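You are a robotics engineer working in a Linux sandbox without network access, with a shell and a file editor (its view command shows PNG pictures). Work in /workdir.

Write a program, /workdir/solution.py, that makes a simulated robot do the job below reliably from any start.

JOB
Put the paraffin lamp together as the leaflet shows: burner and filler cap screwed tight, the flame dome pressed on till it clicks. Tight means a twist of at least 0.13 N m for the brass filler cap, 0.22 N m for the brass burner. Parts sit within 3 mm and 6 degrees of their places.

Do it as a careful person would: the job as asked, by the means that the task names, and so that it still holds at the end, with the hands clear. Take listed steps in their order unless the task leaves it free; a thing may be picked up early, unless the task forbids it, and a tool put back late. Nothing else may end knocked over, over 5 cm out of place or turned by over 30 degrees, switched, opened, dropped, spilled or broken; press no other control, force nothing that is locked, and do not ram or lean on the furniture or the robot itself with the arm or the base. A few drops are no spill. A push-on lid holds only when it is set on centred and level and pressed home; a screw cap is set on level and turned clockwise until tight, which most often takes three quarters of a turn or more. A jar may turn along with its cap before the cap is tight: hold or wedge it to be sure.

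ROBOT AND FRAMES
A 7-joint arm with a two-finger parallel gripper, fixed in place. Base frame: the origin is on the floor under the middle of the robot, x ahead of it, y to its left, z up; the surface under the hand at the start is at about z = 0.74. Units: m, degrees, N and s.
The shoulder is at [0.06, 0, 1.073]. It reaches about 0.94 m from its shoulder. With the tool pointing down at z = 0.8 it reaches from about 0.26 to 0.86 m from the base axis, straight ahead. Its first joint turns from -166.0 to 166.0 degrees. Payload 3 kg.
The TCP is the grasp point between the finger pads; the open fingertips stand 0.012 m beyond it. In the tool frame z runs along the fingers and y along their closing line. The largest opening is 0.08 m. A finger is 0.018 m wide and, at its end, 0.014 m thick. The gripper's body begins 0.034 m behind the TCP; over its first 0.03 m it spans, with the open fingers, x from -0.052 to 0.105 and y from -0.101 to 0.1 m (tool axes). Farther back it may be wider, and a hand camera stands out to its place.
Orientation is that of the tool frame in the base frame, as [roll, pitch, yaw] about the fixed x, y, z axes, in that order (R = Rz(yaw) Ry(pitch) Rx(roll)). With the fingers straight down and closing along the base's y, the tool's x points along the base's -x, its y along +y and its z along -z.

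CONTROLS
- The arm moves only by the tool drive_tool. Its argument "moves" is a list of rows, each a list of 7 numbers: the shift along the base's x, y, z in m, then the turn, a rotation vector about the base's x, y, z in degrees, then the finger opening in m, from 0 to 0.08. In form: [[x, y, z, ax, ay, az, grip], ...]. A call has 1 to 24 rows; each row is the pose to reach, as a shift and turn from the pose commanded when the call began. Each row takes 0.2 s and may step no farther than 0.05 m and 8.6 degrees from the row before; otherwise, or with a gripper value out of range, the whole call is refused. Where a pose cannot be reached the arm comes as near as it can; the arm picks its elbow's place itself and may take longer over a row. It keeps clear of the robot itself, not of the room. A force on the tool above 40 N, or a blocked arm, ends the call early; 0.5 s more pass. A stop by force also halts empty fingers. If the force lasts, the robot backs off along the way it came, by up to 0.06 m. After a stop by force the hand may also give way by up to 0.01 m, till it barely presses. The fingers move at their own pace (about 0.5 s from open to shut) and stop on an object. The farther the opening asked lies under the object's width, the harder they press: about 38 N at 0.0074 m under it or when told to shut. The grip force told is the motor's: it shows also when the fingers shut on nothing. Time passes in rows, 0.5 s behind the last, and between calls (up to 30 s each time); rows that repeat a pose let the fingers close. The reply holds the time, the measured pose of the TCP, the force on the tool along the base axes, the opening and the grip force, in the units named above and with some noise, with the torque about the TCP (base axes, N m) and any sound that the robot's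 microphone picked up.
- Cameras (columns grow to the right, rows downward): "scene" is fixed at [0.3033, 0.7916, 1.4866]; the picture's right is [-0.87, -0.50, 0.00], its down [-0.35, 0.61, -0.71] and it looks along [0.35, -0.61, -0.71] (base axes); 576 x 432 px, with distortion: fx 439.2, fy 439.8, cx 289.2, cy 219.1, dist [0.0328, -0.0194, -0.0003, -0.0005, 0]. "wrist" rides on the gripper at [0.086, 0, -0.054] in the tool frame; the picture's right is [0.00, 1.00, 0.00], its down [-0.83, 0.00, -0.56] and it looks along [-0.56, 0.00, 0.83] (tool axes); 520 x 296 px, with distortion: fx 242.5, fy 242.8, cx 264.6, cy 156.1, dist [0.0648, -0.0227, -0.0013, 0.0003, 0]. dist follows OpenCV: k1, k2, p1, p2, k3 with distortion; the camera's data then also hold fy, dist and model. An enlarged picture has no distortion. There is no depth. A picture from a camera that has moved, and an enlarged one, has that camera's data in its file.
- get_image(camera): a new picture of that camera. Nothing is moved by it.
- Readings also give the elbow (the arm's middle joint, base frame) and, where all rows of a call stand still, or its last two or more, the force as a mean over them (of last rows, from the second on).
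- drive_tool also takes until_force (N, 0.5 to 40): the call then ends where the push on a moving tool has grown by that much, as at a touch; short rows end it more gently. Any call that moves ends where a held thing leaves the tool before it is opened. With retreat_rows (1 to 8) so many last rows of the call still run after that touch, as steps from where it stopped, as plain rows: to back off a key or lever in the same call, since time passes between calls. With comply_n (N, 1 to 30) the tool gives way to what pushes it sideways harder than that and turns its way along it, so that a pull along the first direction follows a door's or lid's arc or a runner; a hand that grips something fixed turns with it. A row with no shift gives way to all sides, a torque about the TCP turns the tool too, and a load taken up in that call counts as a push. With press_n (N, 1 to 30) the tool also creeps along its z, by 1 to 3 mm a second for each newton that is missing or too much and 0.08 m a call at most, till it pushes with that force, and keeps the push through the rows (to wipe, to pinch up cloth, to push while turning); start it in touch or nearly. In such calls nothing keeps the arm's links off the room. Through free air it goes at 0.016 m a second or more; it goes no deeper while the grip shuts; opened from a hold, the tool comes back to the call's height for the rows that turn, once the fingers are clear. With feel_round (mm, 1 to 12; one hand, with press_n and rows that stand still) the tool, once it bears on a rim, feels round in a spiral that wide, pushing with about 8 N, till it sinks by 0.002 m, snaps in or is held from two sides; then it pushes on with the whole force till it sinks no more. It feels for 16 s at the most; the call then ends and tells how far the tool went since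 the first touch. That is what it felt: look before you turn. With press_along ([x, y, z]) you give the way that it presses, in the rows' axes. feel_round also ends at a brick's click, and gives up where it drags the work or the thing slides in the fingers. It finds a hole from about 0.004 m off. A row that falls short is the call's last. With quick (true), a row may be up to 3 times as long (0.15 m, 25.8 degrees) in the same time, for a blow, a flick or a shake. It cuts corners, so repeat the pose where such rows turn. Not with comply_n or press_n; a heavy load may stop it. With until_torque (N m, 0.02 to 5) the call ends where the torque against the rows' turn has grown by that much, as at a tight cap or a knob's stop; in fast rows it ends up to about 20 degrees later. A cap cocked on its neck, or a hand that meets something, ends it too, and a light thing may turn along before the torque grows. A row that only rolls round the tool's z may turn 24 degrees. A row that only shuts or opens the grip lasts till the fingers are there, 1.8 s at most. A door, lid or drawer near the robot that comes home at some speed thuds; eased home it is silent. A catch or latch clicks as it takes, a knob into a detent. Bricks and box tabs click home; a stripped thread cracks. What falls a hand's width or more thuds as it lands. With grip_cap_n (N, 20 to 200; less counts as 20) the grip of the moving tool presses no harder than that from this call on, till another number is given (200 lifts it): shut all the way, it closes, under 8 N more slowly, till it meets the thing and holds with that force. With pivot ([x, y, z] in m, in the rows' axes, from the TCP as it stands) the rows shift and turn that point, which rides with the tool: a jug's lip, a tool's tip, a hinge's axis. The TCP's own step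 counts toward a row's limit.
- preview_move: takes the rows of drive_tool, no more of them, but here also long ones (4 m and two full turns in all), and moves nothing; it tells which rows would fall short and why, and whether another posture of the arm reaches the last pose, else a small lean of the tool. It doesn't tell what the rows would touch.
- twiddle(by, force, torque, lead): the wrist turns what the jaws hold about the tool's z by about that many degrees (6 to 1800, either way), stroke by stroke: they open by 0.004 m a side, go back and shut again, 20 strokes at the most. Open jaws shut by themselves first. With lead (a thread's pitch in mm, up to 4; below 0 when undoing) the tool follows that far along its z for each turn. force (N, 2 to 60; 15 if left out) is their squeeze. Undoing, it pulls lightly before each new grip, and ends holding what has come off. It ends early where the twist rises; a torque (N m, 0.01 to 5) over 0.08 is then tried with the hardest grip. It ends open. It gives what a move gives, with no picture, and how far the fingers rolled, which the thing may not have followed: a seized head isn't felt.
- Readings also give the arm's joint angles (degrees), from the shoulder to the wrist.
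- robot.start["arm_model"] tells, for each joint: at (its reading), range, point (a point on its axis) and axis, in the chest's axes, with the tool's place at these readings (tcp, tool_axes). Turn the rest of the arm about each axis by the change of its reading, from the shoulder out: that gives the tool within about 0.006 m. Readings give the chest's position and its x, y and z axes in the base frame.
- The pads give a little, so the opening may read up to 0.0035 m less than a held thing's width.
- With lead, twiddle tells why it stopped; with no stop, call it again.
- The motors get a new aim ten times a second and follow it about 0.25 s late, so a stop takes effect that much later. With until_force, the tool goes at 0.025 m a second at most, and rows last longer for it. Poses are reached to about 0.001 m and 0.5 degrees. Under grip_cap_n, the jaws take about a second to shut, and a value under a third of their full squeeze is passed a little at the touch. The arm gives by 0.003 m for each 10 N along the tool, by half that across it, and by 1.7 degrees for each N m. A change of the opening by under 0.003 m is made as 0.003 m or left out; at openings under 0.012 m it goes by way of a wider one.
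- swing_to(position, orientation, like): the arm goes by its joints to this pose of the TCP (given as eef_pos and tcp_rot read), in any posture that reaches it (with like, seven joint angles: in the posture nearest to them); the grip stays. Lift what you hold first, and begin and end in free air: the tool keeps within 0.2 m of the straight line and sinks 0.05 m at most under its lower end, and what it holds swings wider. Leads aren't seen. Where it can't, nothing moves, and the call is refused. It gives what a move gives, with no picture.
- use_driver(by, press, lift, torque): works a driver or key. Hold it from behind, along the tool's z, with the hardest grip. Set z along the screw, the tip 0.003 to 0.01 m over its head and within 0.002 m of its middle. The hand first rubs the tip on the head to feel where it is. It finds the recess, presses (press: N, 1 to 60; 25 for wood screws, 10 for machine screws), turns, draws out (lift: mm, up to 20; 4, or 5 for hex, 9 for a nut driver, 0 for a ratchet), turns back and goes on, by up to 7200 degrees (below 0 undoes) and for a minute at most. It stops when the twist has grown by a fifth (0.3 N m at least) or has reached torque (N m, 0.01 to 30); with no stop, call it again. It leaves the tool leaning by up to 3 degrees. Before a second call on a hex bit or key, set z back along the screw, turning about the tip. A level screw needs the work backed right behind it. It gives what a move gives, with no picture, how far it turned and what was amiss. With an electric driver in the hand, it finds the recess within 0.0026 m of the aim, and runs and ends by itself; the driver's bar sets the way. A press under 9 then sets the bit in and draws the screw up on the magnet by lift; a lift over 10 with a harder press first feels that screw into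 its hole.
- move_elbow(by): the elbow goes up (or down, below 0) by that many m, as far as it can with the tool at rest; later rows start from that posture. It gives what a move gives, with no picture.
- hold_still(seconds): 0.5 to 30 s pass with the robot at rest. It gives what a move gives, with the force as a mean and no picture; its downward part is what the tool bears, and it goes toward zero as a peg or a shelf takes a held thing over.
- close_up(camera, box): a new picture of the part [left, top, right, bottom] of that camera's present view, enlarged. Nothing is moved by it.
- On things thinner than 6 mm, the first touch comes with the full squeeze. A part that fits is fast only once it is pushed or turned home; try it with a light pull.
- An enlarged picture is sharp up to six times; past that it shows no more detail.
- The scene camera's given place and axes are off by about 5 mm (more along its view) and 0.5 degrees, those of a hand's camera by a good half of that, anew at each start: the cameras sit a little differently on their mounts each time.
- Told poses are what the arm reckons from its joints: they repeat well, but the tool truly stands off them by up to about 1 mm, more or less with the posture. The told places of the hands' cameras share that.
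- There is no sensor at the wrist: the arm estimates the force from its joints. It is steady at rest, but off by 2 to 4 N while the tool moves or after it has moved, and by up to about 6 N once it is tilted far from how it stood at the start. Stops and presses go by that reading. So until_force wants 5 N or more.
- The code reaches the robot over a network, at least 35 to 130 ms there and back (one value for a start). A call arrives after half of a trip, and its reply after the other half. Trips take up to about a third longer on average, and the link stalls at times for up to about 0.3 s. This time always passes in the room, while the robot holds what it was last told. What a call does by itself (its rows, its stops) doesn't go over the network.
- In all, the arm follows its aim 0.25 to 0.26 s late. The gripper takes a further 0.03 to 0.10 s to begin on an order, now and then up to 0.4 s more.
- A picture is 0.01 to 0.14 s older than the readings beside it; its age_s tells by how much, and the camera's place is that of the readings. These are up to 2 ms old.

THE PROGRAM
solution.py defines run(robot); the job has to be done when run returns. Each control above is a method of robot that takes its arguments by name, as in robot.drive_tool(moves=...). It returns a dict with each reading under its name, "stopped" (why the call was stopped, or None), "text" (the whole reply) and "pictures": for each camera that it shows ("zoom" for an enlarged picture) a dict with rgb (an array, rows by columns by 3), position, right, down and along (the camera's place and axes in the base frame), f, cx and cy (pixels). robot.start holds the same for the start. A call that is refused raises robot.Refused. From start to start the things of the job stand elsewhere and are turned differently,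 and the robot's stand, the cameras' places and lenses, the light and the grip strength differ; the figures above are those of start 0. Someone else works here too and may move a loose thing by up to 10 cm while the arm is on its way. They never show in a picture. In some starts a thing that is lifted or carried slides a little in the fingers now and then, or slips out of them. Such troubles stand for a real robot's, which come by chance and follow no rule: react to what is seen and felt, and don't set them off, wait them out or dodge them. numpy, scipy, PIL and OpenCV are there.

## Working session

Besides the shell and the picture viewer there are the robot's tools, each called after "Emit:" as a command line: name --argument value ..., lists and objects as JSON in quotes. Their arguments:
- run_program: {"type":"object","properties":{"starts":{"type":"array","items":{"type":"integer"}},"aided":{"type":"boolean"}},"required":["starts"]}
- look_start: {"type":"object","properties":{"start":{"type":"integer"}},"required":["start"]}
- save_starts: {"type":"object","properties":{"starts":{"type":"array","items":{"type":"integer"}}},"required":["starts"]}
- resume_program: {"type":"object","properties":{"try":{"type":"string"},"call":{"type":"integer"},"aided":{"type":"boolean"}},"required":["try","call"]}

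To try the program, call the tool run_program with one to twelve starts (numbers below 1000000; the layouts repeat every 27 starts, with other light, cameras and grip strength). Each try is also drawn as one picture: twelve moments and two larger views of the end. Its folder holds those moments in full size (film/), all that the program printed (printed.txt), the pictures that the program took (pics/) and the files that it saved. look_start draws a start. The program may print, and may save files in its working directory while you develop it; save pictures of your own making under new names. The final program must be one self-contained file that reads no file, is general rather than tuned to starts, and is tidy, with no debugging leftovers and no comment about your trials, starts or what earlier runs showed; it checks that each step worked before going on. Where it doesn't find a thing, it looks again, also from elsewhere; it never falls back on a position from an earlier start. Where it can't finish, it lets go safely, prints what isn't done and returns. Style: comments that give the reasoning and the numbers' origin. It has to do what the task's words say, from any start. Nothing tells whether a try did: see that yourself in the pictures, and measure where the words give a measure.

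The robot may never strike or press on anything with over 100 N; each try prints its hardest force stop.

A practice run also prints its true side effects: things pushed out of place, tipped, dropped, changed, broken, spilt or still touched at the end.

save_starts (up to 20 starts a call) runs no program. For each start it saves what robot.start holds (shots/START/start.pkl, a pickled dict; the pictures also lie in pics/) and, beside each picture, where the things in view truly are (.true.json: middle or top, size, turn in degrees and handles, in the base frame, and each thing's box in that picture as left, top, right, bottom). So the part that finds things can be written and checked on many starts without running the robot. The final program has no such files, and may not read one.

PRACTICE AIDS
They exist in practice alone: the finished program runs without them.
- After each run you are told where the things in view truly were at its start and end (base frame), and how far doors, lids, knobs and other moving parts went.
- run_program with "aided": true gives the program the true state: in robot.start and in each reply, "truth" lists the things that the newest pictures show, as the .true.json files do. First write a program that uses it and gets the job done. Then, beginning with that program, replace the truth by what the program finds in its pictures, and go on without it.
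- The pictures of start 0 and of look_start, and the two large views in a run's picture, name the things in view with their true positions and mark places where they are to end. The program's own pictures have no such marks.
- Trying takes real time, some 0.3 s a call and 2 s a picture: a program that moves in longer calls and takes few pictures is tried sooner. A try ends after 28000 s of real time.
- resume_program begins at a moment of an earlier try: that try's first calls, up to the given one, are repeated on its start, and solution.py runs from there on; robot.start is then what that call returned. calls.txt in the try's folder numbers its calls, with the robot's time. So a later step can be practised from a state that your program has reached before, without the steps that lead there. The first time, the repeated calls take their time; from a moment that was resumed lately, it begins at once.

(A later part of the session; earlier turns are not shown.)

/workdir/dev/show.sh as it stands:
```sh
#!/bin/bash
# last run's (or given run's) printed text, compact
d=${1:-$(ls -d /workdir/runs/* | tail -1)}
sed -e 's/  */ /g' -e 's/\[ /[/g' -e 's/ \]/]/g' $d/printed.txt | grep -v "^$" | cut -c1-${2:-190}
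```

```bash
cd /workdir; dev/show.sh runs/024_start1 200 | grep -v " find " | sed -n 1,110p
```

```text
#33/0 filler [639.6 181.1 820.] [246.7 12.8]
#70/0 calibrated 0.95 [-0.1 1.9 2.8] [-2.7 -1. -2.] [681.1 216.2 738.6] [681.1 216.1 818.6] [639.4 183.4 818.7] T[681,216] y-142 t0 z740
== red washer call 70 t=73.4
#76/4 study red washer 0.83 [539.8 289.3 738.7] moved [-0.3 0.5 -1.3] tilt 0.2 T[539,288] y-102 t0 z740
#76/4 grasp red washer [539.8 289.3 751.1 -48.9 -0. 0.]
#79/5 measure red washer [539.5 289.2 738.3] moved [-0.5 0.2 -0.] share 0.95 T[539,288] y-102 t0 z740
#82/5 touch True [0.3 -0.1 1.5 -0.1 -0. 0.1]
#85/6 measure red washer [539.5 289.1 738.5] moved [0.1 -0.2 -0.] share 0.94 T[539,288] y-102 t0 z740
#86/6 gripped 26.4 1.0 [-0. -0.2 1.6 0.3 0.1 0.1]
#88/7 measure red washer [540.1 289.1 738.5] moved [0.6 -0. -0.] share 0.79 T[540,289] y-102 t0 z740
#88/7 in hand [-0.9 0.2 14.2] seen [-1.3 -0. 1.] [-0. -0.4 -0.]
#91/8 held red washer [-0.9 -0. 0.6] [0. -0.8 -0.] share 0.99 was 0.96 o 26.4 [540.2 288.2] 768.4 T[540,288] y-102 t0 z770
#94/9 held red washer [0. 0. -0.] [-0. -0. -0.] share 0.91 was 0.99 o 26.4 [639.2 183.1] 857.5 T[639,182] y4 t0 z859
#95/10 measure filler neck [639.5 183.2 818.7] moved [0.1 -0.2 -0.] share 0.89 
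#98/11 held red washer [-0.1 0. 0.] [-0.1 -0.2 -0.] share 0.98 was 0.98 o 26.4 [639.7 183.5] 836.0 T[640,183] y4 t0 z838
#98/11 over [0.1 0.2 -0.5 -0. -0.1 -0.1] T[640,183] y4 t0 z838 
#99/11 down [-0. 0.2 -0.4 -0.1 0.1 -0.2] [1.8, -1.0, 1.5] T[640,183] y4 t0 z820
#108/15 study red washer 0.90 [640.1 183.3 818.8] moved [0.6 0.1 0.2] tilt 0.3 T[640,183] y4 t0 z820
== filler cap call 108 t=124.0
#114/19 study filler cap 0.82 [521.1 -107.1 739.1] moved [0.1 0.3 -2.6] tilt 0.8 T[521,-108] y-44 t0 z740
#114/19 grasp filler cap [521.1 -107.1 754.1 56.9 0. 0.]
#117/20 measure filler cap [521. -107. 739.] moved [-0.1 -0. -0.] share 0.77 T[521,-108] y-44 t0 z740
#122/21 measure filler cap [521.2 -107.3 738.1] moved [-0.5 -1.3 -0.] share 0.65 T[521,-108] y-44 t0 z740
#123/21 gripped 24.2 32.3 [-0.1 -0.1 0.1 0.1 0.1 0.]
#125/22 measure filler cap [521.5 -106.6 738.1] moved [0.3 0.7 0.] share 0.57 T[521,-108] y-44 t0 z740
#125/22 in hand [-0.8 0.2 16.] seen [0.8 -0. -0.7] [0.1 -0.5 -0.]
 #126 drive_tool t=144.0 p=[0.5209, -0.1069, 0.7835] F=[0.5, 0.6, -1.6] o=0.0192 g=0.0 | stopped in row 5: the held thing left the tool; the commanded pose is now the measured one
Looking again: the filler cap could not be lifted (stopped in row 5: the held thing left the tool; the commanded pose is now the measured one).
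#162/22 filler [640.7 182.1 818.6] [216. 13.4]
#169/36 study filler cap 0.79 [515.2 -101.2 739.1] moved [-0.1 0.4 -0.9] tilt 1.0 T[515,-102] y-41 t0 z740
#169/36 grasp filler cap [515.2 -101.2 754.1 -42.5 -0. 0.]
#172/37 measure filler cap [515.3 -101. 738.9] moved [-0. 0.4 -0.] share 0.87 T[515,-102] y-41 t0 z740
#177/38 measure filler cap [515.2 -100.9 738.3] moved [-0.7 0.7 -0.] share 0.73 T[515,-102] y-41 t0 z740
#178/38 gripped 24.2 36.3 [0.3 0.3 0.5 -0.1 -0.1 -0.1]
#180/39 measure filler cap [516.1 -100.4 738.3] moved [0.9 0.5 0.] share 0.95 T[515,-101] y-41 t0 z740
#180/39 in hand [-0.7 0.3 16.2] seen [-0.1 -0. -0.] [0. -0.4 0.]
#183/40 held filler cap [-0.3 -0. 0.4] [-0. 0.3 -0.] share 0.98 was 0.77 o 24.2 [516. -101.2] 767.6 T[515,-101] y-41 t0 z769
#183/40 SLID
#186/41 held filler cap [0.3 0. -0.3] [0. -0.8 0.] share 0.98 was 0.82 o 24.2 [640.9 182.1] 857.9 T[640,181] y59 t0 z860
#186/41 SLID
#187/42 measure filler neck [639.5 183.2 818.6] moved [-1.2 1.1 0.] share 0.96 
#190/43 held filler cap [-0.1 -0. -0.] [-0. -0.2 -0.] share 0.94 was 0.93 o 24.2 [640. 182.7] 836.9 T[640,182] y59 t0 z839
#190/43 over [0.4 -0.4 0.3 0.3 -0. -0.2] T[640,182] y59 t0 z839 
#191/43 down [-0.2 -0.2 3.8 0.2 -0. -0.1] [0.0, 0.1, -1.1] T[639,182] y60 t0 z828
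#199/47 study filler cap 0.81 [639.8 182.6 827.4] moved [0.3 -0.5 0.4] tilt 2.4 T[639,182] y60 t0 z828
#199/47 sweep 217.53988933224042 -92.46011066775958
#203/48 measure filler cap [639.7 182.7 827.5] moved [-0.1 0. -0.] share 0.83 T[639,182] y60 t0 z828
#209/48 stroke 285 [-0.4 0.7 -1.2 0.1 -0. -0.1] [-2.5, 0.7, 2.8] 18.4 T[639,182] y134 t0 z827 T[681,215] y-141 t0 z740
#211/48 twisted 0.00 T[639,182] y134 t0 z827 T[681,215] y-141 t0 z740
#215/48 stroke 285 [-0.6 -0.1 -1.8 0.4 0.1 0.1] [-3.0, 0.8, 3.2] 21.7 T[639,182] y-150 t0 z826 T[681,215] y-141 t0 z740
#217/48 twisted 0.00 T[639,182] y-150 t0 z826 T[681,215] y-141 t0 z740
#221/48 stroke 285 [-0.5 0.3 -0.5 0.2 0.1 0.1] [-2.5, -0.5, 5.0] 18.1 T[639,182] y-75 t0 z825 T[681,215] y-141 t0 z740
#223/48 twisted 0.00 T[639,182] y-75 t0 z825 T[681,215] y-141 t0 z740
#227/48 stroke 285 [-0.5 -0.6 -2.4 0.1 -0. 0.] [-2.5, -1.0, 4.9] 21.4 T[639,182] y52 t0 z824 T[681,215] y-141 t0 z740
#229/48 twisted 0.00 T[639,182] y52 t0 z824 T[681,215] y-141 t0 z740
== down filler cap call 229 t=270.0
#233/48 stroke 50 [-0.5 -0.8 -1.9 0.7 0.1 0.1] [-6.9, -2.6, 12.0] 32.2 T[639,182] y45 t0 z824 T[681,215] y-141 t0 z740
#239/48 twist 0.25 0.23 0.21 0.21 0.21 0.2
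#247/48 twist 0.1 0.08 0.09 0.1 0.1 0.09
#247/48 twisted 0.12 T[639,182] y45 t0 z824 T[681,215] y-141 t0 z740
 #250 drive_tool t=294.8 p=[0.6394, 0.1819, 0.8358] F=[0.1, 1.0, 0.7] o=0.0242 g=34.5 | stopped in row 1: the force on the tool passed its limit at 40 N (the readings are from after the stop); the com
#251/48 stroke 50 [-0.6 -1.9 -1.8 0.2 0.2 0.] [-5.0, -2.6, 12.7] 33.6 T[639,182] y42 t0 z824 T[681,215] y-141 t0 z740
#257/48 twist 0.12 0.09 0.07 0.04 0.04 0.04
#265/48 twist 0.07 0.08 0.08 0.08 0.07 0.08
#265/48 twisted -0.01 T[639,182] y42 t0 z824 T[681,215] y-141 t0 z740
#269/48 stroke 50 [-0.5 1.6 -1.7 0.3 -0. -0.1] [-6.7, -1.3, 14.0] 33.1 T[639,182] y39 t0 z824 T[681,215] y-141 t0 z740
#275/48 twist 0.01 0.03 0.03 0.03 0.01 -0.01
#283/48 twist -0.01 -0.02 -0.03 -0.03 -0.02 -0.02
#283/48 twisted 0.04 T[639,182] y39 t0 z824 T[681,215] y-141 t0 z740
#287/48 stroke 50 [-0.2 0.6 -2. 0.5 0.1 -0.] [-6.7, -1.8, 15.1] 33.7 T[639,182] y38 t0 z824 T[681,215] y-141 t0 z740
#293/48 twist 0.07 0.06 0.06 0.04 0.05 0.03
#301/48 twist 0.04 0.05 0.04 0.04 0.05 0.05
#301/48 twisted 0.01 T[639,182] y37 t0 z824 T[681,215] y-142 t0 z740
#310/52 study filler cap 0.79 [639.8 182.6 822.9] moved [0.1 -0.1 -0.1] tilt 0.6 T[639,182] y37 t0 z824
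#310/52 sweep 217.53988933224042 -92.46011066775958
#313/53 measure filler cap [639.7 182.7 822.9] moved [-0.1 0.1 -0.] share 0.80 T[639,182] y37 t0 z824
#319/53 stroke 192 [-0.7 0.2 -2.8 -0.3 -0. -0.2] [-3.5, 1.2, 4.1] 21.6 T[639,182] y37 t0 z824 T[681,215] y-142 t0 z740
#321/53 twisted 0.00 T[639,182] y37 t0 z824 T[681,215] y-142 t0 z740
#325/53 stroke 192 [-0.6 2.1 -2. 0.1 0. -0.2] [-2.5, 0.6, 4.9] 21.4 T[639,182] y37 t0 z824 T[681,215] y-142 t0 z740
#327/53 twisted 0.00 T[639,182] y37 t0 z824 T[681,215] y-142 t0 z740
== down filler cap call 327 t=398.4
#331/53 stroke 50 [-0.8 -0.1 -2. 0.4 0.1 -0.] [-6.1, -1.3, 15.1] 33.3 T[639,182] y36 t0 z824 T[681,215] y-142 t0 z740
#337/53 twist 0.16 0.17 0.16 0.17 0.16 0.16
 #339 drive_tool t=412.8 p=[0.6392, 0.1828, 0.8366] F=[1.5, 1.8, -0.5] o=0.0291 g=0.0 | stopped in row 1: the force on the tool passed its limit at 40 N (the readings are from after the stop); the com
#345/53 twist -0.02 -0.03 -0.03 -0.01 -0.03 -0.02
#345/53 twisted 0.19 T[639,182] y36 t0 z824 T[681,215] y-142 t0 z740
#349/53 stroke 50 [-0.4 0.2 -1.9 0.3 0.1 -0.] [-4.0, 0.1, 13.9] 34.5 T[639,183] y36 t0 z824 T[681,215] y-142 t0 z740
#355/53 twist 0.11 0.12 0.12 0.11 0.09 0.09
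#363/53 twist 0.03 0.04 0.03 0.05 0.06 0.04
#363/53 twisted 0.06 T[640,183] y36 t0 z824 T[681,215] y-142 t0 z740
#367/53 stroke 50 [-0.1 0.2 -1.9 0.2 0.1 0.1] [-7.5, -0.4, 15.3] 33.6 T[640,182] y36 t0 z824 T[681,215] y-142 t0 z740
#373/53 twist 0.08 0.11 0.09 0.11 0.1 0.1
#381/53 twist 0.11 0.11 0.11 0.11 0.11 0.11
#381/53 twisted -0.01 T[640,183] y36 t0 z824 T[681,215] y-142 t0 z740
#385/53 stroke 50 [-0.3 0.5 -2.2 0.7 0.1 0.] [-5.1, -2.1, 14.4] 34.3 T[639,182] y31 t0 z824 T[681,215] y-142 t0 z740
#391/53 twist 0.17 0.12 0.12 0.1 0.11 0.11
#399/53 twist 0.06 0.06 0.04 0.07 0.06 0.07
#399/53 twisted 0.06 T[640,182] y31 t0 z824 T[681,215] y-142 t0 z740
#408/57 study filler cap 0.78 [640. 182.6 823.] moved [0.3 -0. -0.1] tilt 0.4 T[640,182] y31 t0 z824
#408/57 sweep 217.53988933224042 -92.46011066775958
#411/58 measure filler cap [640.1 182.6 822.9] moved [0.2 0.1 -0.] share 0.82 T[640,182] y31 t0 z824
#417/58 stroke 204 [-0.6 0.9 -3. 0.3 0. 0.1] [-3.3, 1.8, 4.8] 19.5 T[640,182] y30 t0 z824 T[681,215] y-142 t0 z740
#419/58 twisted 0.00 T[640,182] y30 t0 z824 T[681,215] y-142 t0 z740
#423/58 stroke 204 [-0.4 0.7 -2.4 0.1 -0. 0.] [-5.5, 0.9, 5.3] 20.0 T[640,182] y30 t0 z824 T[681,215] y-142 t0 z740
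#425/58 twisted 0.00 T[640,182] y30 t0 z824 T[681,215] y-142 t0 z740
== down filler cap call 425 t=528.0
#429/58 stroke 50 [-0.2 0.3 -2.1 0.4 0.1 0.2] [-6.5, 0.0, 16.1] 32.6 T[640,183] y30 t0 z824 T[682,215] y-142 t0 z740
#435/58 twist 0.05 0.03 0.02 0.01 0.01 0.02
#443/58 twist -0.1 -0.09 -0.09 -0.11 -0.1 -0.1
#443/58 twisted 0.12 T[640,183] y30 t0 z824 T[682,215] y-142 t0 z740
```

```bash
cd /workdir && dev/show.sh runs/024_start7 200 | grep -v " find " | sed -n 1,130p
```

```text
#35/0 filler [711.7 68.7 820.] [189.5 13.7]
#75/0 calibrated 0.93 [-1.7 1.8 0.2] [-0.7 0.7 3.7] [721.4 123.2 739.] [721.4 123.2 819.1] [712.9 71. 819.1] T[721,122] y-99 t0 z740
== red washer call 75 t=70.4
#81/4 study red washer 0.92 [755.5 -81.3 743.1] moved [-1.9 -0.1 3.] tilt 0.3 T[755,-83] y-150 t0 z744
#81/4 grasp red washer [755.5 -81.3 755.5 -36.7 -0. 0.]
#84/5 measure red washer [755.6 -81.5 743.5] moved [0.3 -0.4 0.] share 0.98 T[755,-83] y-150 t0 z744
#87/5 touch True [0.5 -0.1 0.9 0.2 0. 0.2]
#90/6 measure red washer [755.6 -81.3 743.2] moved [-0.2 0.4 -0.] share 0.93 T[755,-83] y-150 t0 z744
#91/6 gripped 26.200000000000003 0.5 [-0.6 0.1 1.1 -0.3 0.2 -0.3]
#93/7 measure red washer [755.8 -81.1 743.2] moved [0.2 0.2 -0.] share 0.90 T[755,-82] y-149 t0 z744
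#93/7 in hand [-1. 0.8 13.9] seen [-1. -0.1 0.7] [0. -0.4 -0.]
#96/8 held red washer [-0.5 -0. 0.3] [-0.1 -0.4 -0.] share 0.97 was 0.92 o 26.2 [756.2 -81.6] 773.0 T[755,-83] y-149 t0 z774
#100/9 held red washer [-0.4 -0. 0.2] [0. -0.2 -0.] share 0.94 was 0.98 o 26.2 [712.9 71.] 858.2 T[713,70] y-66 t0 z859
#101/10 measure filler neck [713.1 70.8 819.1] moved [0.2 -0.2 -0.] share 0.86 
#104/11 held red washer [-0.2 -0. 0.1] [-0.1 -0.1 -0.] share 0.96 was 0.97 o 26.2 [713. 71.] 836.8 T[713,70] y-66 t0 z838
#104/11 over [-0.1 0.2 -0.2 -0.2 0.1 -0.2] T[713,70] y-66 t0 z838 
#105/11 short [-0.5 0.2 7.7 0.1 -0.2 -0.] [-1.5, 0.4, 1.0] T[713,69] y-64 t13 z824
 #106 drive_tool t=111.3 p=[0.7116, 0.0693, 0.833] F=[0.5, 1.7, 1.0] o=0.0254 g=26.9 | the tool went since the first touch: [-0.0007, -0.0003, -0.0078] / stopped in row 4: it sank and bears again, or 
#106/11 down [-1.3 -0.1 0. -0. -0.6 -0.3] [0.5, 1.7, 1.0] T[712,69] y-63 t1 z820
#116/15 study red washer 0.93 [712.4 70.3 819.1] moved [-0.7 -0.4 -0.] tilt 0.3 T[712,69] y-63 t0 z820
== filler cap call 116 t=122.1
#122/19 study filler cap 0.77 [537.4 -140.6 739.2] moved [0.4 -1.4 -1.6] tilt 0.8 T[537,-141] y-79 t0 z740
#122/19 grasp filler cap [537.4 -140.6 754.2 53.6 0. 0.]
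 #123 MOVED brass filler cap [0.537, -0.141, 0.748] t0 -> [0.512, -0.18, 0.748] t0, tcp [0.5376, -0.1407, 0.8075] t=132.4
 #124 MOVED brass filler cap [0.512, -0.18, 0.748] t0 -> [0.508, -0.187, 0.748] t0, tcp None t=None
#125/20 measure filler cap [541.3 -139.3 739.2] moved [3.8 1.3 0.] share 0.08 T[508,-187] y-81 t0 z740
Looking again: the filler cap is not where it was.
#161/20 filler [712.4 71.1 819.] [153.9 17.6]
#168/24 study filler cap 0.82 [508.8 -185.8 739.2] moved [1.9 -2.5 -0.8] tilt 2.5 T[508,-187] y-81 t0 z740
#168/24 grasp filler cap [508.8 -185.8 754.2 -52.5 -0. 0.]
#171/25 measure filler cap [508.6 -185.9 739.] moved [-0.3 0.1 -0.] share 0.82 T[508,-187] y-81 t0 z740
#176/26 measure filler cap [508.5 -186. 739.] moved [-0.1 -0.1 0.] share 0.87 T[508,-187] y-81 t0 z740
#177/26 gripped 24.400000000000002 28.3 [-0.2 0. -0.3 -0. -0.1 0.]
#179/27 measure filler cap [509.2 -185.8 739.] moved [0.7 0.2 0.] share 0.91 T[508,-186] y-81 t0 z740
#179/27 in hand [-0.9 0.8 14.9] seen [0. 0. -0.1] [-0. -0.2 0.]
#182/28 held filler cap [-0.3 -0. 0.3] [-0.1 0.3 -0.] share 0.96 was 0.91 o 24.4 [509.7 -186.] 769.0 T[509,-186] y-81 t0 z770
#185/29 held filler cap [-0.1 -0. 0.] [-0. -0.6 0.] share 0.93 was 0.82 o 24.4 [712.7 71.] 857.6 T[713,70] y17 t0 z859
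#186/30 measure filler neck [712.8 71. 819.] moved [0.5 -0.1 0.] share 0.97 
#189/31 held filler cap [-0.1 -0. 0.] [-0.1 -0.6 0.] share 0.93 was 0.86 o 24.4 [713.1 70.8] 837.1 T[713,69] y17 t0 z838
#189/31 over [0.2 -0.2 0.1 -0.1 -0.2 -0.2] T[713,69] y17 t0 z838 
#190/31 down [-0.1 -0.3 4.3 -0.2 0.2 0.] [1.0, -0.3, 1.3] T[713,69] y18 t0 z828
#199/35 study filler cap 0.78 [713.2 70.7 827.6] moved [0.4 -0.2 0.1] tilt 2.5 T[713,69] y17 t0 z828
#199/35 sweep 206.2150143292651 -103.7849856707349
#203/36 measure filler cap [713.1 70.6 828.] moved [-0.4 -0.3 -0.] share 0.88 T[713,69] y17 t0 z828
#209/36 stroke 285 [-0.2 -0.4 -1. 0.1 0.1 -0.1] [-0.9, -0.9, 3.5] 19.9 T[713,69] y92 t0 z827 T[721,122] y-99 t0 z740
#211/36 twisted 0.00 T[713,69] y92 t0 z827 T[721,122] y-99 t0 z740
#215/36 stroke 285 [-0.1 -0.6 -0.7 -0. 0.1 0.1] [0.5, 0.0, 3.8] 17.6 T[713,69] y167 t0 z826 T[721,122] y-99 t0 z740
#217/36 twisted 0.00 T[713,69] y168 t0 z826 T[721,122] y-99 t0 z740
#221/36 stroke 285 [-0.2 -0.1 -0.7 -0.1 0.1 -0.2] [0.0, 0.8, 5.2] 17.6 T[713,69] y-117 t0 z825 T[721,122] y-99 t0 z740
#223/36 twisted 0.00 T[713,69] y-117 t0 z825 T[721,122] y-99 t0 z740
#227/36 stroke 285 [-0.2 -0.3 -1.8 0.2 -0. 0.1] [1.8, 0.0, 4.0] 17.4 T[713,69] y24 t0 z824 T[721,122] y-99 t0 z740
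#229/36 twisted 0.00 T[713,69] y24 t0 z824 T[721,122] y-99 t0 z740
== down filler cap call 229 t=253.0
#233/36 stroke 50 [-0.3 -0.9 -1.6 0.6 0.1 -0.] [-3.3, -2.9, 10.6] 25.6 T[713,69] y21 t0 z824 T[721,122] y-99 t0 z740
#239/36 twist 0.27 0.24 0.2 0.18 0.19 0.16
#247/36 twist 0.16 0.14 0.14 0.14 0.17 0.16
#247/36 twisted 0.05 T[713,69] y21 t0 z824 T[721,122] y-99 t0 z740
#251/36 stroke 50 [-0.1 -1.2 -1.7 0.3 0.1 0.] [-6.0, -1.4, 12.5] 25.8 T[713,69] y21 t0 z824 T[721,122] y-99 t0 z740
#257/36 twist 0.09 0.08 0.09 0.09 0.11 0.1
#265/36 twist 0.08 0.09 0.09 0.07 0.07 0.08
#265/36 twisted 0.01 T[713,69] y21 t0 z824 T[721,122] y-99 t0 z740
#269/36 stroke 50 [-0.2 -2.2 -1.7 0.6 0.1 -0.] [-7.4, -3.5, 15.7] 26.4 T[713,69] y16 t0 z824 T[721,121] y-99 t0 z740
#275/36 twist 0.1 0.15 0.04 0.07 0.0 0.06
#283/36 twist -0.07 -0.05 -0.09 -0.08 -0.07 -0.06
#283/36 twisted 0.14 T[713,69] y15 t0 z824 T[721,121] y-99 t0 z740
#287/36 stroke 50 [0.2 -2.4 -1.7 0.4 0.1 0.] [-7.6, -4.5, 14.5] 26.3 T[713,69] y15 t0 z824 T[722,121] y-99 t0 z740
#293/36 twist 0.19 0.2 0.16 0.08 0.13 0.1
#301/36 twist 0.01 0.02 0.01 0.04 0.02 0.05
#301/36 twisted 0.12 T[713,69] y15 t0 z824 T[722,121] y-99 t0 z740
#310/40 study filler cap 0.78 [714. 70.3 823.3] moved [0.9 -0.3 -0.2] tilt 2.5 T[713,69] y15 t0 z824
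#310/40 sweep 206.2150143292651 -103.7849856707349
#313/41 measure filler cap [714. 70.1 823.5] moved [-0.1 -0.3 -0.] share 0.87 T[713,69] y15 t0 z824
#319/41 stroke 185 [-0.2 0.3 -2.4 -0. 0.1 -0.2] [-1.5, -1.7, 4.5] 17.6 T[713,69] y15 t0 z824 T[722,121] y-99 t0 z740
#321/41 twisted 0.00 T[713,69] y15 t0 z824 T[722,121] y-99 t0 z740
#325/41 stroke 185 [0.1 0.9 -1.8 -0.1 0.1 0.] [-1.1, -2.4, 4.5] 17.9 T[713,69] y15 t0 z824 T[722,121] y-99 t0 z740
#327/41 twisted 0.00 T[713,69] y15 t0 z824 T[722,121] y-99 t0 z740
== down filler cap call 327 t=380.1
#331/41 stroke 50 [0.4 -0.2 -1.9 0.6 0.1 -0.] [-6.4, -4.1, 14.1] 25.7 T[714,69] y16 t0 z824 T[722,121] y-99 t0 z740
#337/41 twist 0.1 0.03 0.02 0.01 -0.01 0.06
#345/41 twist -0.02 -0.03 -0.02 -0.02 -0.02 -0.02
#345/41 twisted 0.06 T[714,69] y16 t0 z824 T[722,121] y-99 t0 z740
#349/41 stroke 50 [0.7 -0.5 -1.9 0.6 0.2 0.1] [-3.1, -2.8, 14.8] 26.0 T[714,68] y16 t0 z824 T[722,121] y-99 t0 z740
#355/41 twist 0.27 0.19 0.22 0.16 0.15 0.16
#363/41 twist 0.03 0.05 0.05 0.06 0.02 0.02
#363/41 twisted 0.15 T[714,68] y16 t0 z824 T[722,121] y-99 t0 z740
#367/41 stroke 50 [0.8 -0.6 -1.5 0.4 0.2 -0.1] [-6.5, -2.9, 13.8] 26.2 T[714,68] y15 t0 z824 T[723,120] y-99 t0 z740
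#373/41 twist 0.17 0.21 0.14 0.16 0.1 0.15
#381/41 twist 0.03 0.04 0.03 0.06 0.05 0.04
#381/41 twisted 0.11 T[714,68] y15 t0 z824 T[723,120] y-99 t0 z740
#385/41 stroke 50 [1.3 -0.2 -5.7 0.4 0.1 0.] [0.8, -2.2, 9.5] 29.2 T[715,68] y15 t0 z824 T[723,120] y-99 t0 z740
#391/41 twist -0.16 -0.09 -0.1 -0.11 -0.13 -0.14
#399/41 twist -0.01 -0.01 -0.02 -0.01 -0.01 -0.02
#399/41 twisted -0.11 T[715,67] y15 t0 z824 T[723,120] y-99 t0 z740
#408/45 study filler cap 0.76 [715.3 68.8 823.1] moved [1.2 -1.3 -0.4] tilt 0.2 T[715,67] y15 t0 z824
#408/45 sweep 206.2150143292651 -103.7849856707349
#411/46 measure filler cap [715.4 68.5 823.1] moved [0.2 -0.4 0.] share 0.83 T[715,67] y15 t0 z824
#417/46 stroke 158 [-0.4 -0.2 -2.2 0.1 0.1 0.1] [-4.3, -0.6, 6.4] 18.5 T[715,67] y15 t0 z824 T[723,120] y-99 t0 z740
#419/46 twisted 0.00 T[715,67] y15 t0 z824 T[723,120] y-99 t0 z740
#423/46 stroke 158 [-0.2 0. -1.7 -0. 0. 0.] [-2.7, 0.5, 4.1] 18.7 T[715,67] y15 t0 z824 T[723,120] y-99 t0 z740
#425/46 twisted 0.00 T[715,67] y15 t0 z824 T[723,120] y-99 t0 z740
== down filler cap call 425 t=504.4
#429/46 stroke 50 [0.7 -0.2 -1.7 0.4 0.1 0.] [-6.2, -1.4, 13.2] 25.9 T[716,67] y15 t0 z824 T[724,119] y-99 t0 z740
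#435/46 twist 0.23 0.14 0.08 0.21 0.15 0.11
#443/46 twist 0.08 0.09 0.08 0.09 0.07 0.07
#443/46 twisted 0.07 T[716,67] y15 t0 z824 T[724,119] y-99 t0 z740
#447/46 stroke 50 [1.1 -0.6 -1.7 0.4 0.2 0.1] [-2.0, -1.5, 13.5] 26.7 T[716,66] y15 t0 z824 T[724,118] y-99 t0 z740
#453/46 twist 0.19 0.13 0.07 0.08 0.07 0.04
#461/46 twist 0.01 0.01 0.01 0.01 0.0 0.0
#461/46 twisted 0.09 T[716,66] y15 t0 z824 T[724,118] y-99 t0 z740
#465/46 stroke 50 [0.6 -1.1 -1.9 0.3 0.1 0.] [-2.7, -3.0, 11.2] 26.1 T[716,66] y15 t0 z824 T[724,118] y-99 t0 z740
#471/46 twist 0.22 0.12 0.14 0.15 0.11 0.11
#479/46 twist 0.03 0.03 0.04 0.03 0.02 0.02
#479/46 twisted 0.11 T[716,66] y15 t0 z824 T[724,118] y-99 t0 z740
#483/46 stroke 50 [1.6 -0.4 -1.9 0.3 0.2 -0.1] [-0.9, -1.7, 15.4] 26.3 T[716,65] y15 t0 z824 T[725,118] y-99 t0 z740
#489/46 twist 0.23 0.19 0.14 0.17 0.13 0.13
#497/46 twist 0.12 0.1 0.1 0.1 0.12 0.1
#497/46 twisted 0.06 T[716,65] y15 t0 z824 T[725,118] y-99 t0 z740
#506/50 study filler cap 0.75 [716.5 66.8 823.5] moved [1. -1.7 -0.] tilt 0.4 T[716,65] y15 t0 z824
#506/50 grasp filler cap [716.5 66.8 838.5 125.8 0. 0.]
#509/51 measure filler cap [716.6 66.7 823.] moved [0.3 -0.4 -0.] share 0.76 T[716,65] y15 t0 z824
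#514/52 measure filler cap [716.7 66.7 822.9] moved [0.2 -0.1 -0.] share 0.81 T[716,65] y15 t0 z824
#515/52 gripped 24.0 28.4 [-0.2 -0.2 0.3 0.1 -0.1 0.]
#517/53 measure filler cap [716.8 66.7 822.9] moved [0.1 -0. -0.] share 0.92 T[716,65] y15 t0 z824
#517/53 in hand [-0. 0.7 15.6] seen [-0.2 0. 0.2] [-0.1 0.1 -0.]
 #518 drive_tool t=611.8 p=[0.7169, 0.0665, 0.8682] F=[0.3, -1.2, 0.6] o=0.0188 g=0.2 | stopped in row 5: the held thing left the tool; the commanded pose is now the measured one
Looking again: the filler cap could not be lifted (stopped in row 5: the held thing left the tool; the commanded pose is now the measured one).
#557/53 filler [727.4 61.4 819.] [61.3 20.4]
#564/67 study filler cap 0.75 [718.1 61.8 823.2] moved [-0.2 0.4 -0.2] tilt 2.1 T[717,61] y16 t0 z824
#564/67 grasp filler cap [718.1 61.8 838.2 25.4 0. 0.]
#567/68 measure filler cap [717.9 62. 822.9] moved [-0.4 0.1 -0.] share 0.80 T[717,61] y16 t0 z824
```

```bash
cd /workdir && cat > /tmp/m.py <<'E'
import pickle,sys,numpy as np
np.set_printoptions(suppress=True,precision=2,linewidth=200)
for run,last in (('024_start1',900),('024_start7',500),('024_start12',1088)):
    log=pickle.load(open('runs/%s/rec.pkl'%run,'rb'))
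    R={5:[],14:[]}
    for i,(n,kw,r) in enumerate(log[:last]):
        if kw.get('press_n') in R and not r['stopped']:
            seq=[log[i-1][2]['moment'][2],r['moment'][2]]
            k=i+1
            while log[k][0]=='hold_still': k+=1
            seq+=[log[i+1][2]['moment'][2],log[k-1][2]['moment'][2],log[k][2]['moment'][2],log[k+1][2]['moment'][2],r['gripper_force']/100,r['opening']*100]
            R[kw['press_n']].append(seq)
    for f in R:
        a=np.array(R[f]); print(run,f,len(a),'before,end,+1,last hold,eased,opened,grip,open', a[4:].mean(0), a[4:].std(0))
    print(np.array(R[5])[:4])
log=pickle.load(open('runs/024_start1/rec.pkl','rb'))
for i in (248,249,250,251,337,338,339): print(i,log[i][0],{k:v for k,v in log[i][1].items() if k!='moves'},log[i][1].get('moves',[0])[-1],log[i][2]['text'].replace('\n',' | ')[:330])
E
python3 /tmp/m.py; dev/show.sh runs/024_start12 200 | grep -v " find " | sed -n 1,60p
```

```text
024_start1 5 16 before,end,+1,last hold,eased,opened,grip,open [-0.    0.12  0.11  0.12  0.11  0.03  0.2   2.44] [0.06 0.11 0.09 0.11 0.09 0.09 0.01 0.01]
024_start1 14 26 before,end,+1,last hold,eased,opened,grip,open [-0.01  0.21  0.15  0.11  0.1  -0.01  0.34  2.43] [0.12 0.08 0.07 0.06 0.06 0.06 0.01 0.04]
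[[ 0.16  0.05  0.04  0.05  0.04  0.05  0.18  2.42]
 [ 0.07  0.09  0.1   0.09  0.1   0.08  0.22  2.45]
 [ 0.08  0.1   0.11  0.1   0.11  0.11  0.18  2.42]
 [-0.02  0.3   0.2   0.3   0.2   0.06  0.21  2.45]]
024_start7 5 8 before,end,+1,last hold,eased,opened,grip,open [0.07 0.12 0.04 0.12 0.04 0.03 0.18 2.46] [0.08 0.04 0.06 0.04 0.06 0.09 0.   0.  ]
024_start7 14 12 before,end,+1,last hold,eased,opened,grip,open [0.   0.2  0.16 0.08 0.05 0.03 0.27 2.46] [0.09 0.1  0.13 0.09 0.1  0.04 0.01 0.04]
[[ 0.15  0.    0.02  0.    0.02  0.04  0.2   2.4 ]
 [-0.04 -0.04 -0.07 -0.04 -0.07  0.03  0.18  2.44]
 [ 0.06  0.03  0.04  0.03  0.04 -0.01  0.18  2.42]
 [-0.06  0.14  0.08  0.14  0.08  0.13  0.17  2.44]]
024_start12 5 19 before,end,+1,last hold,eased,opened,grip,open [-0.03  0.02 -0.11  0.02 -0.11 -0.08  0.19  2.45] [0.07 0.09 0.09 0.09 0.09 0.07 0.01 0.01]
024_start12 14 36 before,end,+1,last hold,eased,opened,grip,open [-0.05  0.12  0.07  0.02  0.01 -0.06  0.28  2.44] [0.09 0.08 0.06 0.06 0.07 0.07 0.   0.01]
[[ 0.02  0.09  0.09  0.09  0.09  0.1   0.18  2.4 ]
 [ 0.07 -0.19 -0.22 -0.19 -0.22 -0.2   0.19  2.46]
 [ 0.07 -0.01  0.   -0.01  0.    0.02  0.18  2.43]
 [ 0.05 -0.02 -0.11 -0.02 -0.11 -0.09  0.19  2.46]]
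248 drive_tool {} [0.0, 0.0, 0.0018611027577922767, 0.0, 0.0, 0.0, 0.033] time: 292.6 | eef_pos: [0.6397, 0.1827, 0.8359] | tcp_rot: [179.9, -0.2, 87.8] | force: [1.5, 0.3, -1.3] | moment: [-0.07, 0.19, 0.09] | opening: 0.0329 | gripper_force: 0.0 | joint angles: [40.3, 32.3, -23.2, 113.9, 20.5, 37.5, 96.1] | elbow: [0.2589, 0.1259, 1.2992] | joints allow a turn about the tool's z of: [40.0, -350.0] |
249 drive_tool {} [0.0, 0.0, 0.0, 0.0, 0.0, 50.0, 0.033] time: 293.9 | eef_pos: [0.6397, 0.1826, 0.8354] | tcp_rot: [180.0, -0.1, 137.8] | force: [0.5, 1.6, 1.0] | moment: [-0.16, 0.01, 0.01] | opening: 0.0329 | gripper_force: 0.0 | joint angles: [31.1, 30.7, -13.8, 114.2, 11.9, 36.5, 51.8] | elbow: [0.2669, 0.1021, 1.3039] | joints allow a turn about the tool's z of: [90.0, -300.0] |
250 drive_tool {} [0.0, 0.0, 0.0, 0.0, 0.0, 0.0, 0.015000000000000001] time: 294.8 | eef_pos: [0.6394, 0.1819, 0.8358] | tcp_rot: [179.6, -0.1, 137.6] | force: [0.1, 1.0, 0.7] | mean force: [-0.72, 0.57, 2.37] | moment: [0.0, -0.22, -0.13] | opening: 0.0242 | gripper_force: 34.5 | joint angles: [31.0, 30.5, -13.7, 114.6, 12.2, 35.9, 51.6] | elbow: [0.2671, 0.101, 1.305] | joints allow a turn about 
251 drive_tool {'press_n': 14, 'press_along': [0, 0, -1]} [0.0, 0.0, 0.0, 5.626085456726417e-19, 1.5543020155789327e-17, -50.059761600402794, 0.015000000000000001] time: 296.7 | eef_pos: [0.6391, 0.1808, 0.8363] | tcp_rot: [179.8, 0.0, 87.7] | force: [-5.0, -2.6, 12.7] | moment: [-0.38, 0.27, 0.15] | opening: 0.0239 | gripper_force: 33.6 | joint angles: [40.1, 32.1, -23.0, 114.2, 20.0, 37.2, 96.4] | elbow: [0.2587, 0.1248, 1.3] | joints allow a turn about the tool's z of: [40.0, -350.0] | 
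337 hold_still {'seconds': 0.5} 0 time: 410.7 | eef_pos: [0.6391, 0.1826, 0.836] | tcp_rot: [179.7, -0.1, 87.6] | force: [-6.8, 0.2, 14.4] | mean force: [-6.99, 0.26, 14.43] | moment: [-0.19, 0.13, 0.16] | opening: 0.0239 | gripper_force: 32.6 | joint angles: [48.3, 34.7, -31.5, 113.5, 28.0, 39.2, 91.6] | elbow: [0.2501, 0.149, 1.2929] | chest position: [-0.0005
338 drive_tool {} [0.0, 0.0, 0.0041999999999999815, 0.0, 0.0, 0.0, 0.015000000000000001] time: 411.6 | eef_pos: [0.6391, 0.1826, 0.836] | tcp_rot: [179.7, 0.0, 87.6] | force: [-1.6, 0.5, 5.2] | moment: [-0.17, 0.06, 0.18] | opening: 0.0239 | gripper_force: 32.7 | joint angles: [48.3, 34.6, -31.5, 113.6, 28.0, 39.1, 91.6] | elbow: [0.2501, 0.149, 1.2929] | joints allow a turn about the tool's z of: [40.0, -350.0] | c
339 drive_tool {} [0.0, 0.0, 0.0, 0.0, 0.0, 0.0, 0.033] time: 412.8 | eef_pos: [0.6392, 0.1828, 0.8366] | tcp_rot: [179.8, 0.0, 87.6] | force: [1.5, 1.8, -0.5] | mean force: [0.49, 1.5, 1.84] | moment: [-0.19, 0.19, -0.03] | opening: 0.0291 | gripper_force: 0.0 | joint angles: [48.4, 34.5, -31.5, 113.6, 27.8, 39.2, 91.7] | elbow: [0.2501, 0.149, 1.2929] | joints allow a turn about th
#33/0 filler [578.6 204.6 820.] [246.8 20.4]
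#69/0 calibrated 0.95 [-0.2 0.9 0.6] [-1.8 -1.3 -1.3] [548.4 248.7 738.5] [548.4 248.7 818.5] [579.4 205.7 818.5] T[549,250] y-54 t0 z740
== red washer call 69 t=72.8
#75/14 study red washer 0.90 [718.8 63.4 750.4] moved [-3.6 1.6 9.1] tilt 65.1 T[718,66] y-14 t65 z737
#75/14 grasp red washer [709.5 72.6 758.7 -44.6 -0. -24.]
#79/15 measure red washer [719. 63.5 750.7] moved [0.4 -0.1 -0.] share 0.93 T[718,66] y-14 t65 z737
#84/15 hidden red washer
#85/15 gripped 26.200000000000003 0.7 [-0.2 -0.2 0. -0.2 -0.2 -0.]
#87/15 in hand [-12.3 4.7 9.8] seen [-0.2 -0.1 0.2] [-0.2 -0.9 0.3]
#90/16 held red washer [0.5 -0. 2.8] [0.2 1.2 -0.4] share 0.49 was 0.41 o 26.2 [722.1 65.8] 784.9 T[718,66] y-17 t60 z767
#90/16 set down red washer [354.2 325.8 757.8 -33. -21.6 22.9]
#102/20 study red washer 0.96 [353.7 317.5 739.] moved [-7. -4.3 -9.6] tilt 0.4 T[354,319] y-13 t0 z740
#102/20 grasp red washer [353.7 317.5 751.4 117.2 0. 0.]
#105/21 measure red washer [353.8 317.4 738.4] moved [0.3 -0.6 -0.] share 0.97 T[354,319] y-13 t0 z740
#108/21 touch True [-0.2 0.4 1. 0.3 0.1 0.1]
#111/22 measure red washer [354. 317.4 738.2] moved [0.3 -0.2 -0.] share 0.99 T[354,319] y-13 t0 z740
#112/22 gripped 26.200000000000003 0.6 [0.6 -0.6 1.3 -0.2 -0. 0.1]
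#114/23 measure red washer [353.8 317.4 738.2] moved [-0.2 -0.1 -0.] share 0.93 T[354,319] y-13 t0 z740
#114/23 in hand [-1.8 -0.3 13.6] seen [-0.3 0. 0.2] [-0.2 -0.2 -0.]
#117/24 held red washer [-0.2 -0. 0.1] [-0.1 -0.2 0.] share 0.97 was 0.98 o 26.2 [353.9 318.7] 768.2 T[354,319] y-13 t0 z770
#120/25 held red washer [0.4 -0. -0.3] [-0.1 0.2 -0.] share 0.95 was 0.95 o 26.2 [579.4 205.5] 858.0 T[579,206] y-59 t0 z860
#121/26 measure filler neck [579.6 206. 818.5] moved [0.2 0.3 -0.] share 0.91 
#124/27 held red washer [0.1 -0. -0.1] [0. 0. 0.] share 0.97 was 0.97 o 26.2 [579.6 206.] 836.3 T[580,206] y-59 t0 z838
#124/27 over [0.1 -0.1 -0.2 0.1 -0. -0.2] T[580,206] y-59 t0 z838 
#125/27 down [0.3 -0.1 -0.2 0.1 -0. -0.3] [0.4, -0.4, 1.5] T[580,207] y-59 t0 z820
#133/31 study red washer 0.91 [579.3 205.3 818.6] moved [-0.3 -0.7 0.] tilt 0.6 T[580,207] y-59 t0 z820
== filler cap call 133 t=162.3
#139/35 study filler cap 0.81 [814.1 -254.8 738.1] moved [1.9 1. -2.2] tilt 0.5 T[815,-254] y-16 t0 z740
#139/35 grasp filler cap [813.9 -254.8 753.7 11.3 0. -4.]
#142/36 measure filler cap [814. -254.6 738.] moved [-0.2 0.1 0.] share 0.77 T[815,-254] y-16 t0 z740
#147/37 measure filler cap [813.9 -254.5 737.9] moved [-0.2 0.1 0.] share 0.76 T[815,-254] y-16 t0 z740
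#148/37 gripped 24.299999999999997 24.9 [0.3 -0.4 0.6 0.1 -0. 0.2]
#150/38 measure filler cap [814.6 -255.3 737.9] moved [0.7 -0.8 0.] share 0.92 T[815,-255] y-16 t0 z740
#150/38 in hand [0.2 -0.2 16.3] seen [-0.3 0. 0.1] [-0.1 -0.8 0.]
#153/39 held filler cap [0. -0. -0.] [-0. -0.1 0.] share 0.93 was 0.93 o 24.3 [814.6 -254.9] 767.4 T[815,-255] y-16 t0 z769
#156/40 held filler cap [0. -0.1 0.1] [0.1 -0. -0.] share 0.92 was 0.92 o 24.3 [579.4 205.7] 857.4 T[579,206] y34 t0 z859
#157/41 measure filler neck [579.1 205.8 818.5] moved [-0.5 -0.1 0.] share 0.94 
#160/42 held filler cap [0. -0.1 0.1] [0.1 -0.1 -0.] share 0.92 was 0.85 o 24.3 [579.3 205.9] 836.4 T[579,206] y34 t0 z838
#160/42 over [0.1 0. -0.1 -0.1 -0.1 -0.2] T[579,206] y34 t0 z838 
#161/42 down [0.1 -0.1 4. -0.1 -0.1 -0.2] [0.4, -1.5, 0.7] T[579,206] y34 t0 z828
#170/46 study filler cap 0.83 [578.9 205.2 826.9] moved [-0.2 -0.6 -0.1] tilt 0.4 T[579,206] y34 t0 z828
#170/46 sweep 221.62469894568625 -88.37530105431375
#175/47 measure filler cap [578.8 205.3 826.9] moved [-0. 0.1 -0.] share 0.86 T[579,206] y34 t0 z828
#181/47 stroke 285 [0.3 0.3 -0.3 -0. -0.1 0.] [-0.5, 0.1, 3.9] 18.5 T[579,206] y109 t0 z827 T[549,250] y-55 t0 z740
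#183/47 twisted 0.00 T[579,206] y109 t0 z827 T[549,250] y-55 t0 z740
#187/47 stroke 285 [0.6 0.5 -1.5 -0.3 -0.2 0.] [0.4, -1.0, 3.0] 18.8 T[579,206] y-177 t0 z826 T[549,250] y-55 t0 z740
#189/47 twisted 0.00 T[579,206] y-176 t0 z826 T[549,250] y-55 t0 z740
#193/47 stroke 285 [0.2 0.2 -0.6 -0.1 -0.3 -0.1] [-2.5, -0.4, 4.6] 17.8 T[579,206] y-101 t0 z825 T[549,250] y-55 t0 z740
#195/47 twisted 0.00 T[579,206] y-101 t0 z825 T[549,250] y-55 t0 z740
#199/47 stroke 285 [0.3 -0. -2.9 0.3 -0.1 -0.1] [-1.6, -0.2, 3.1] 18.6 T[579,206] y30 t0 z824 T[549,250] y-55 t0 z740
#201/47 twisted 0.00 T[579,206] y30 t0 z824 T[549,250] y-55 t0 z740
== down filler cap call 201 t=268.0
#205/47 stroke 50 [0.4 -1. -2.2 0.8 -0.1 -0.] [-3.6, -4.9, 11.7] 26.6 T[579,206] y20 t0 z824 T[549,249] y-55 t0 z740
#211/47 twist 0.09 0.05 0.03 0.02 0.02 0.01
#219/47 twist -0.11 -0.11 -0.11 -0.11 -0.11 -0.11
#219/47 twisted 0.15 T[579,206] y19 t0 z824 T[549,249] y-55 t0 z740
#223/47 stroke 50 [0.5 -1.7 -2.2 0.7 0. 0.] [-3.8, -7.6, 14.8] 28.0 T[579,206] y16 t0 z824 T[549,249] y-55 t0 z740
#229/47 twist 0.08 0.06 0.06 0.04 0.05 0.05
 #231 drive_tool t=303.9 p=[0.5796, 0.2039, 0.8359] F=[0.4, 0.5, 0.9] o=0.0281 g=0.0 | stopped in row 1: the force on the tool passed its limit at 40 N (the readings are from after the stop); the comm
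#237/47 twist -0.09 -0.08 -0.08 -0.09 -0.09 -0.09
```

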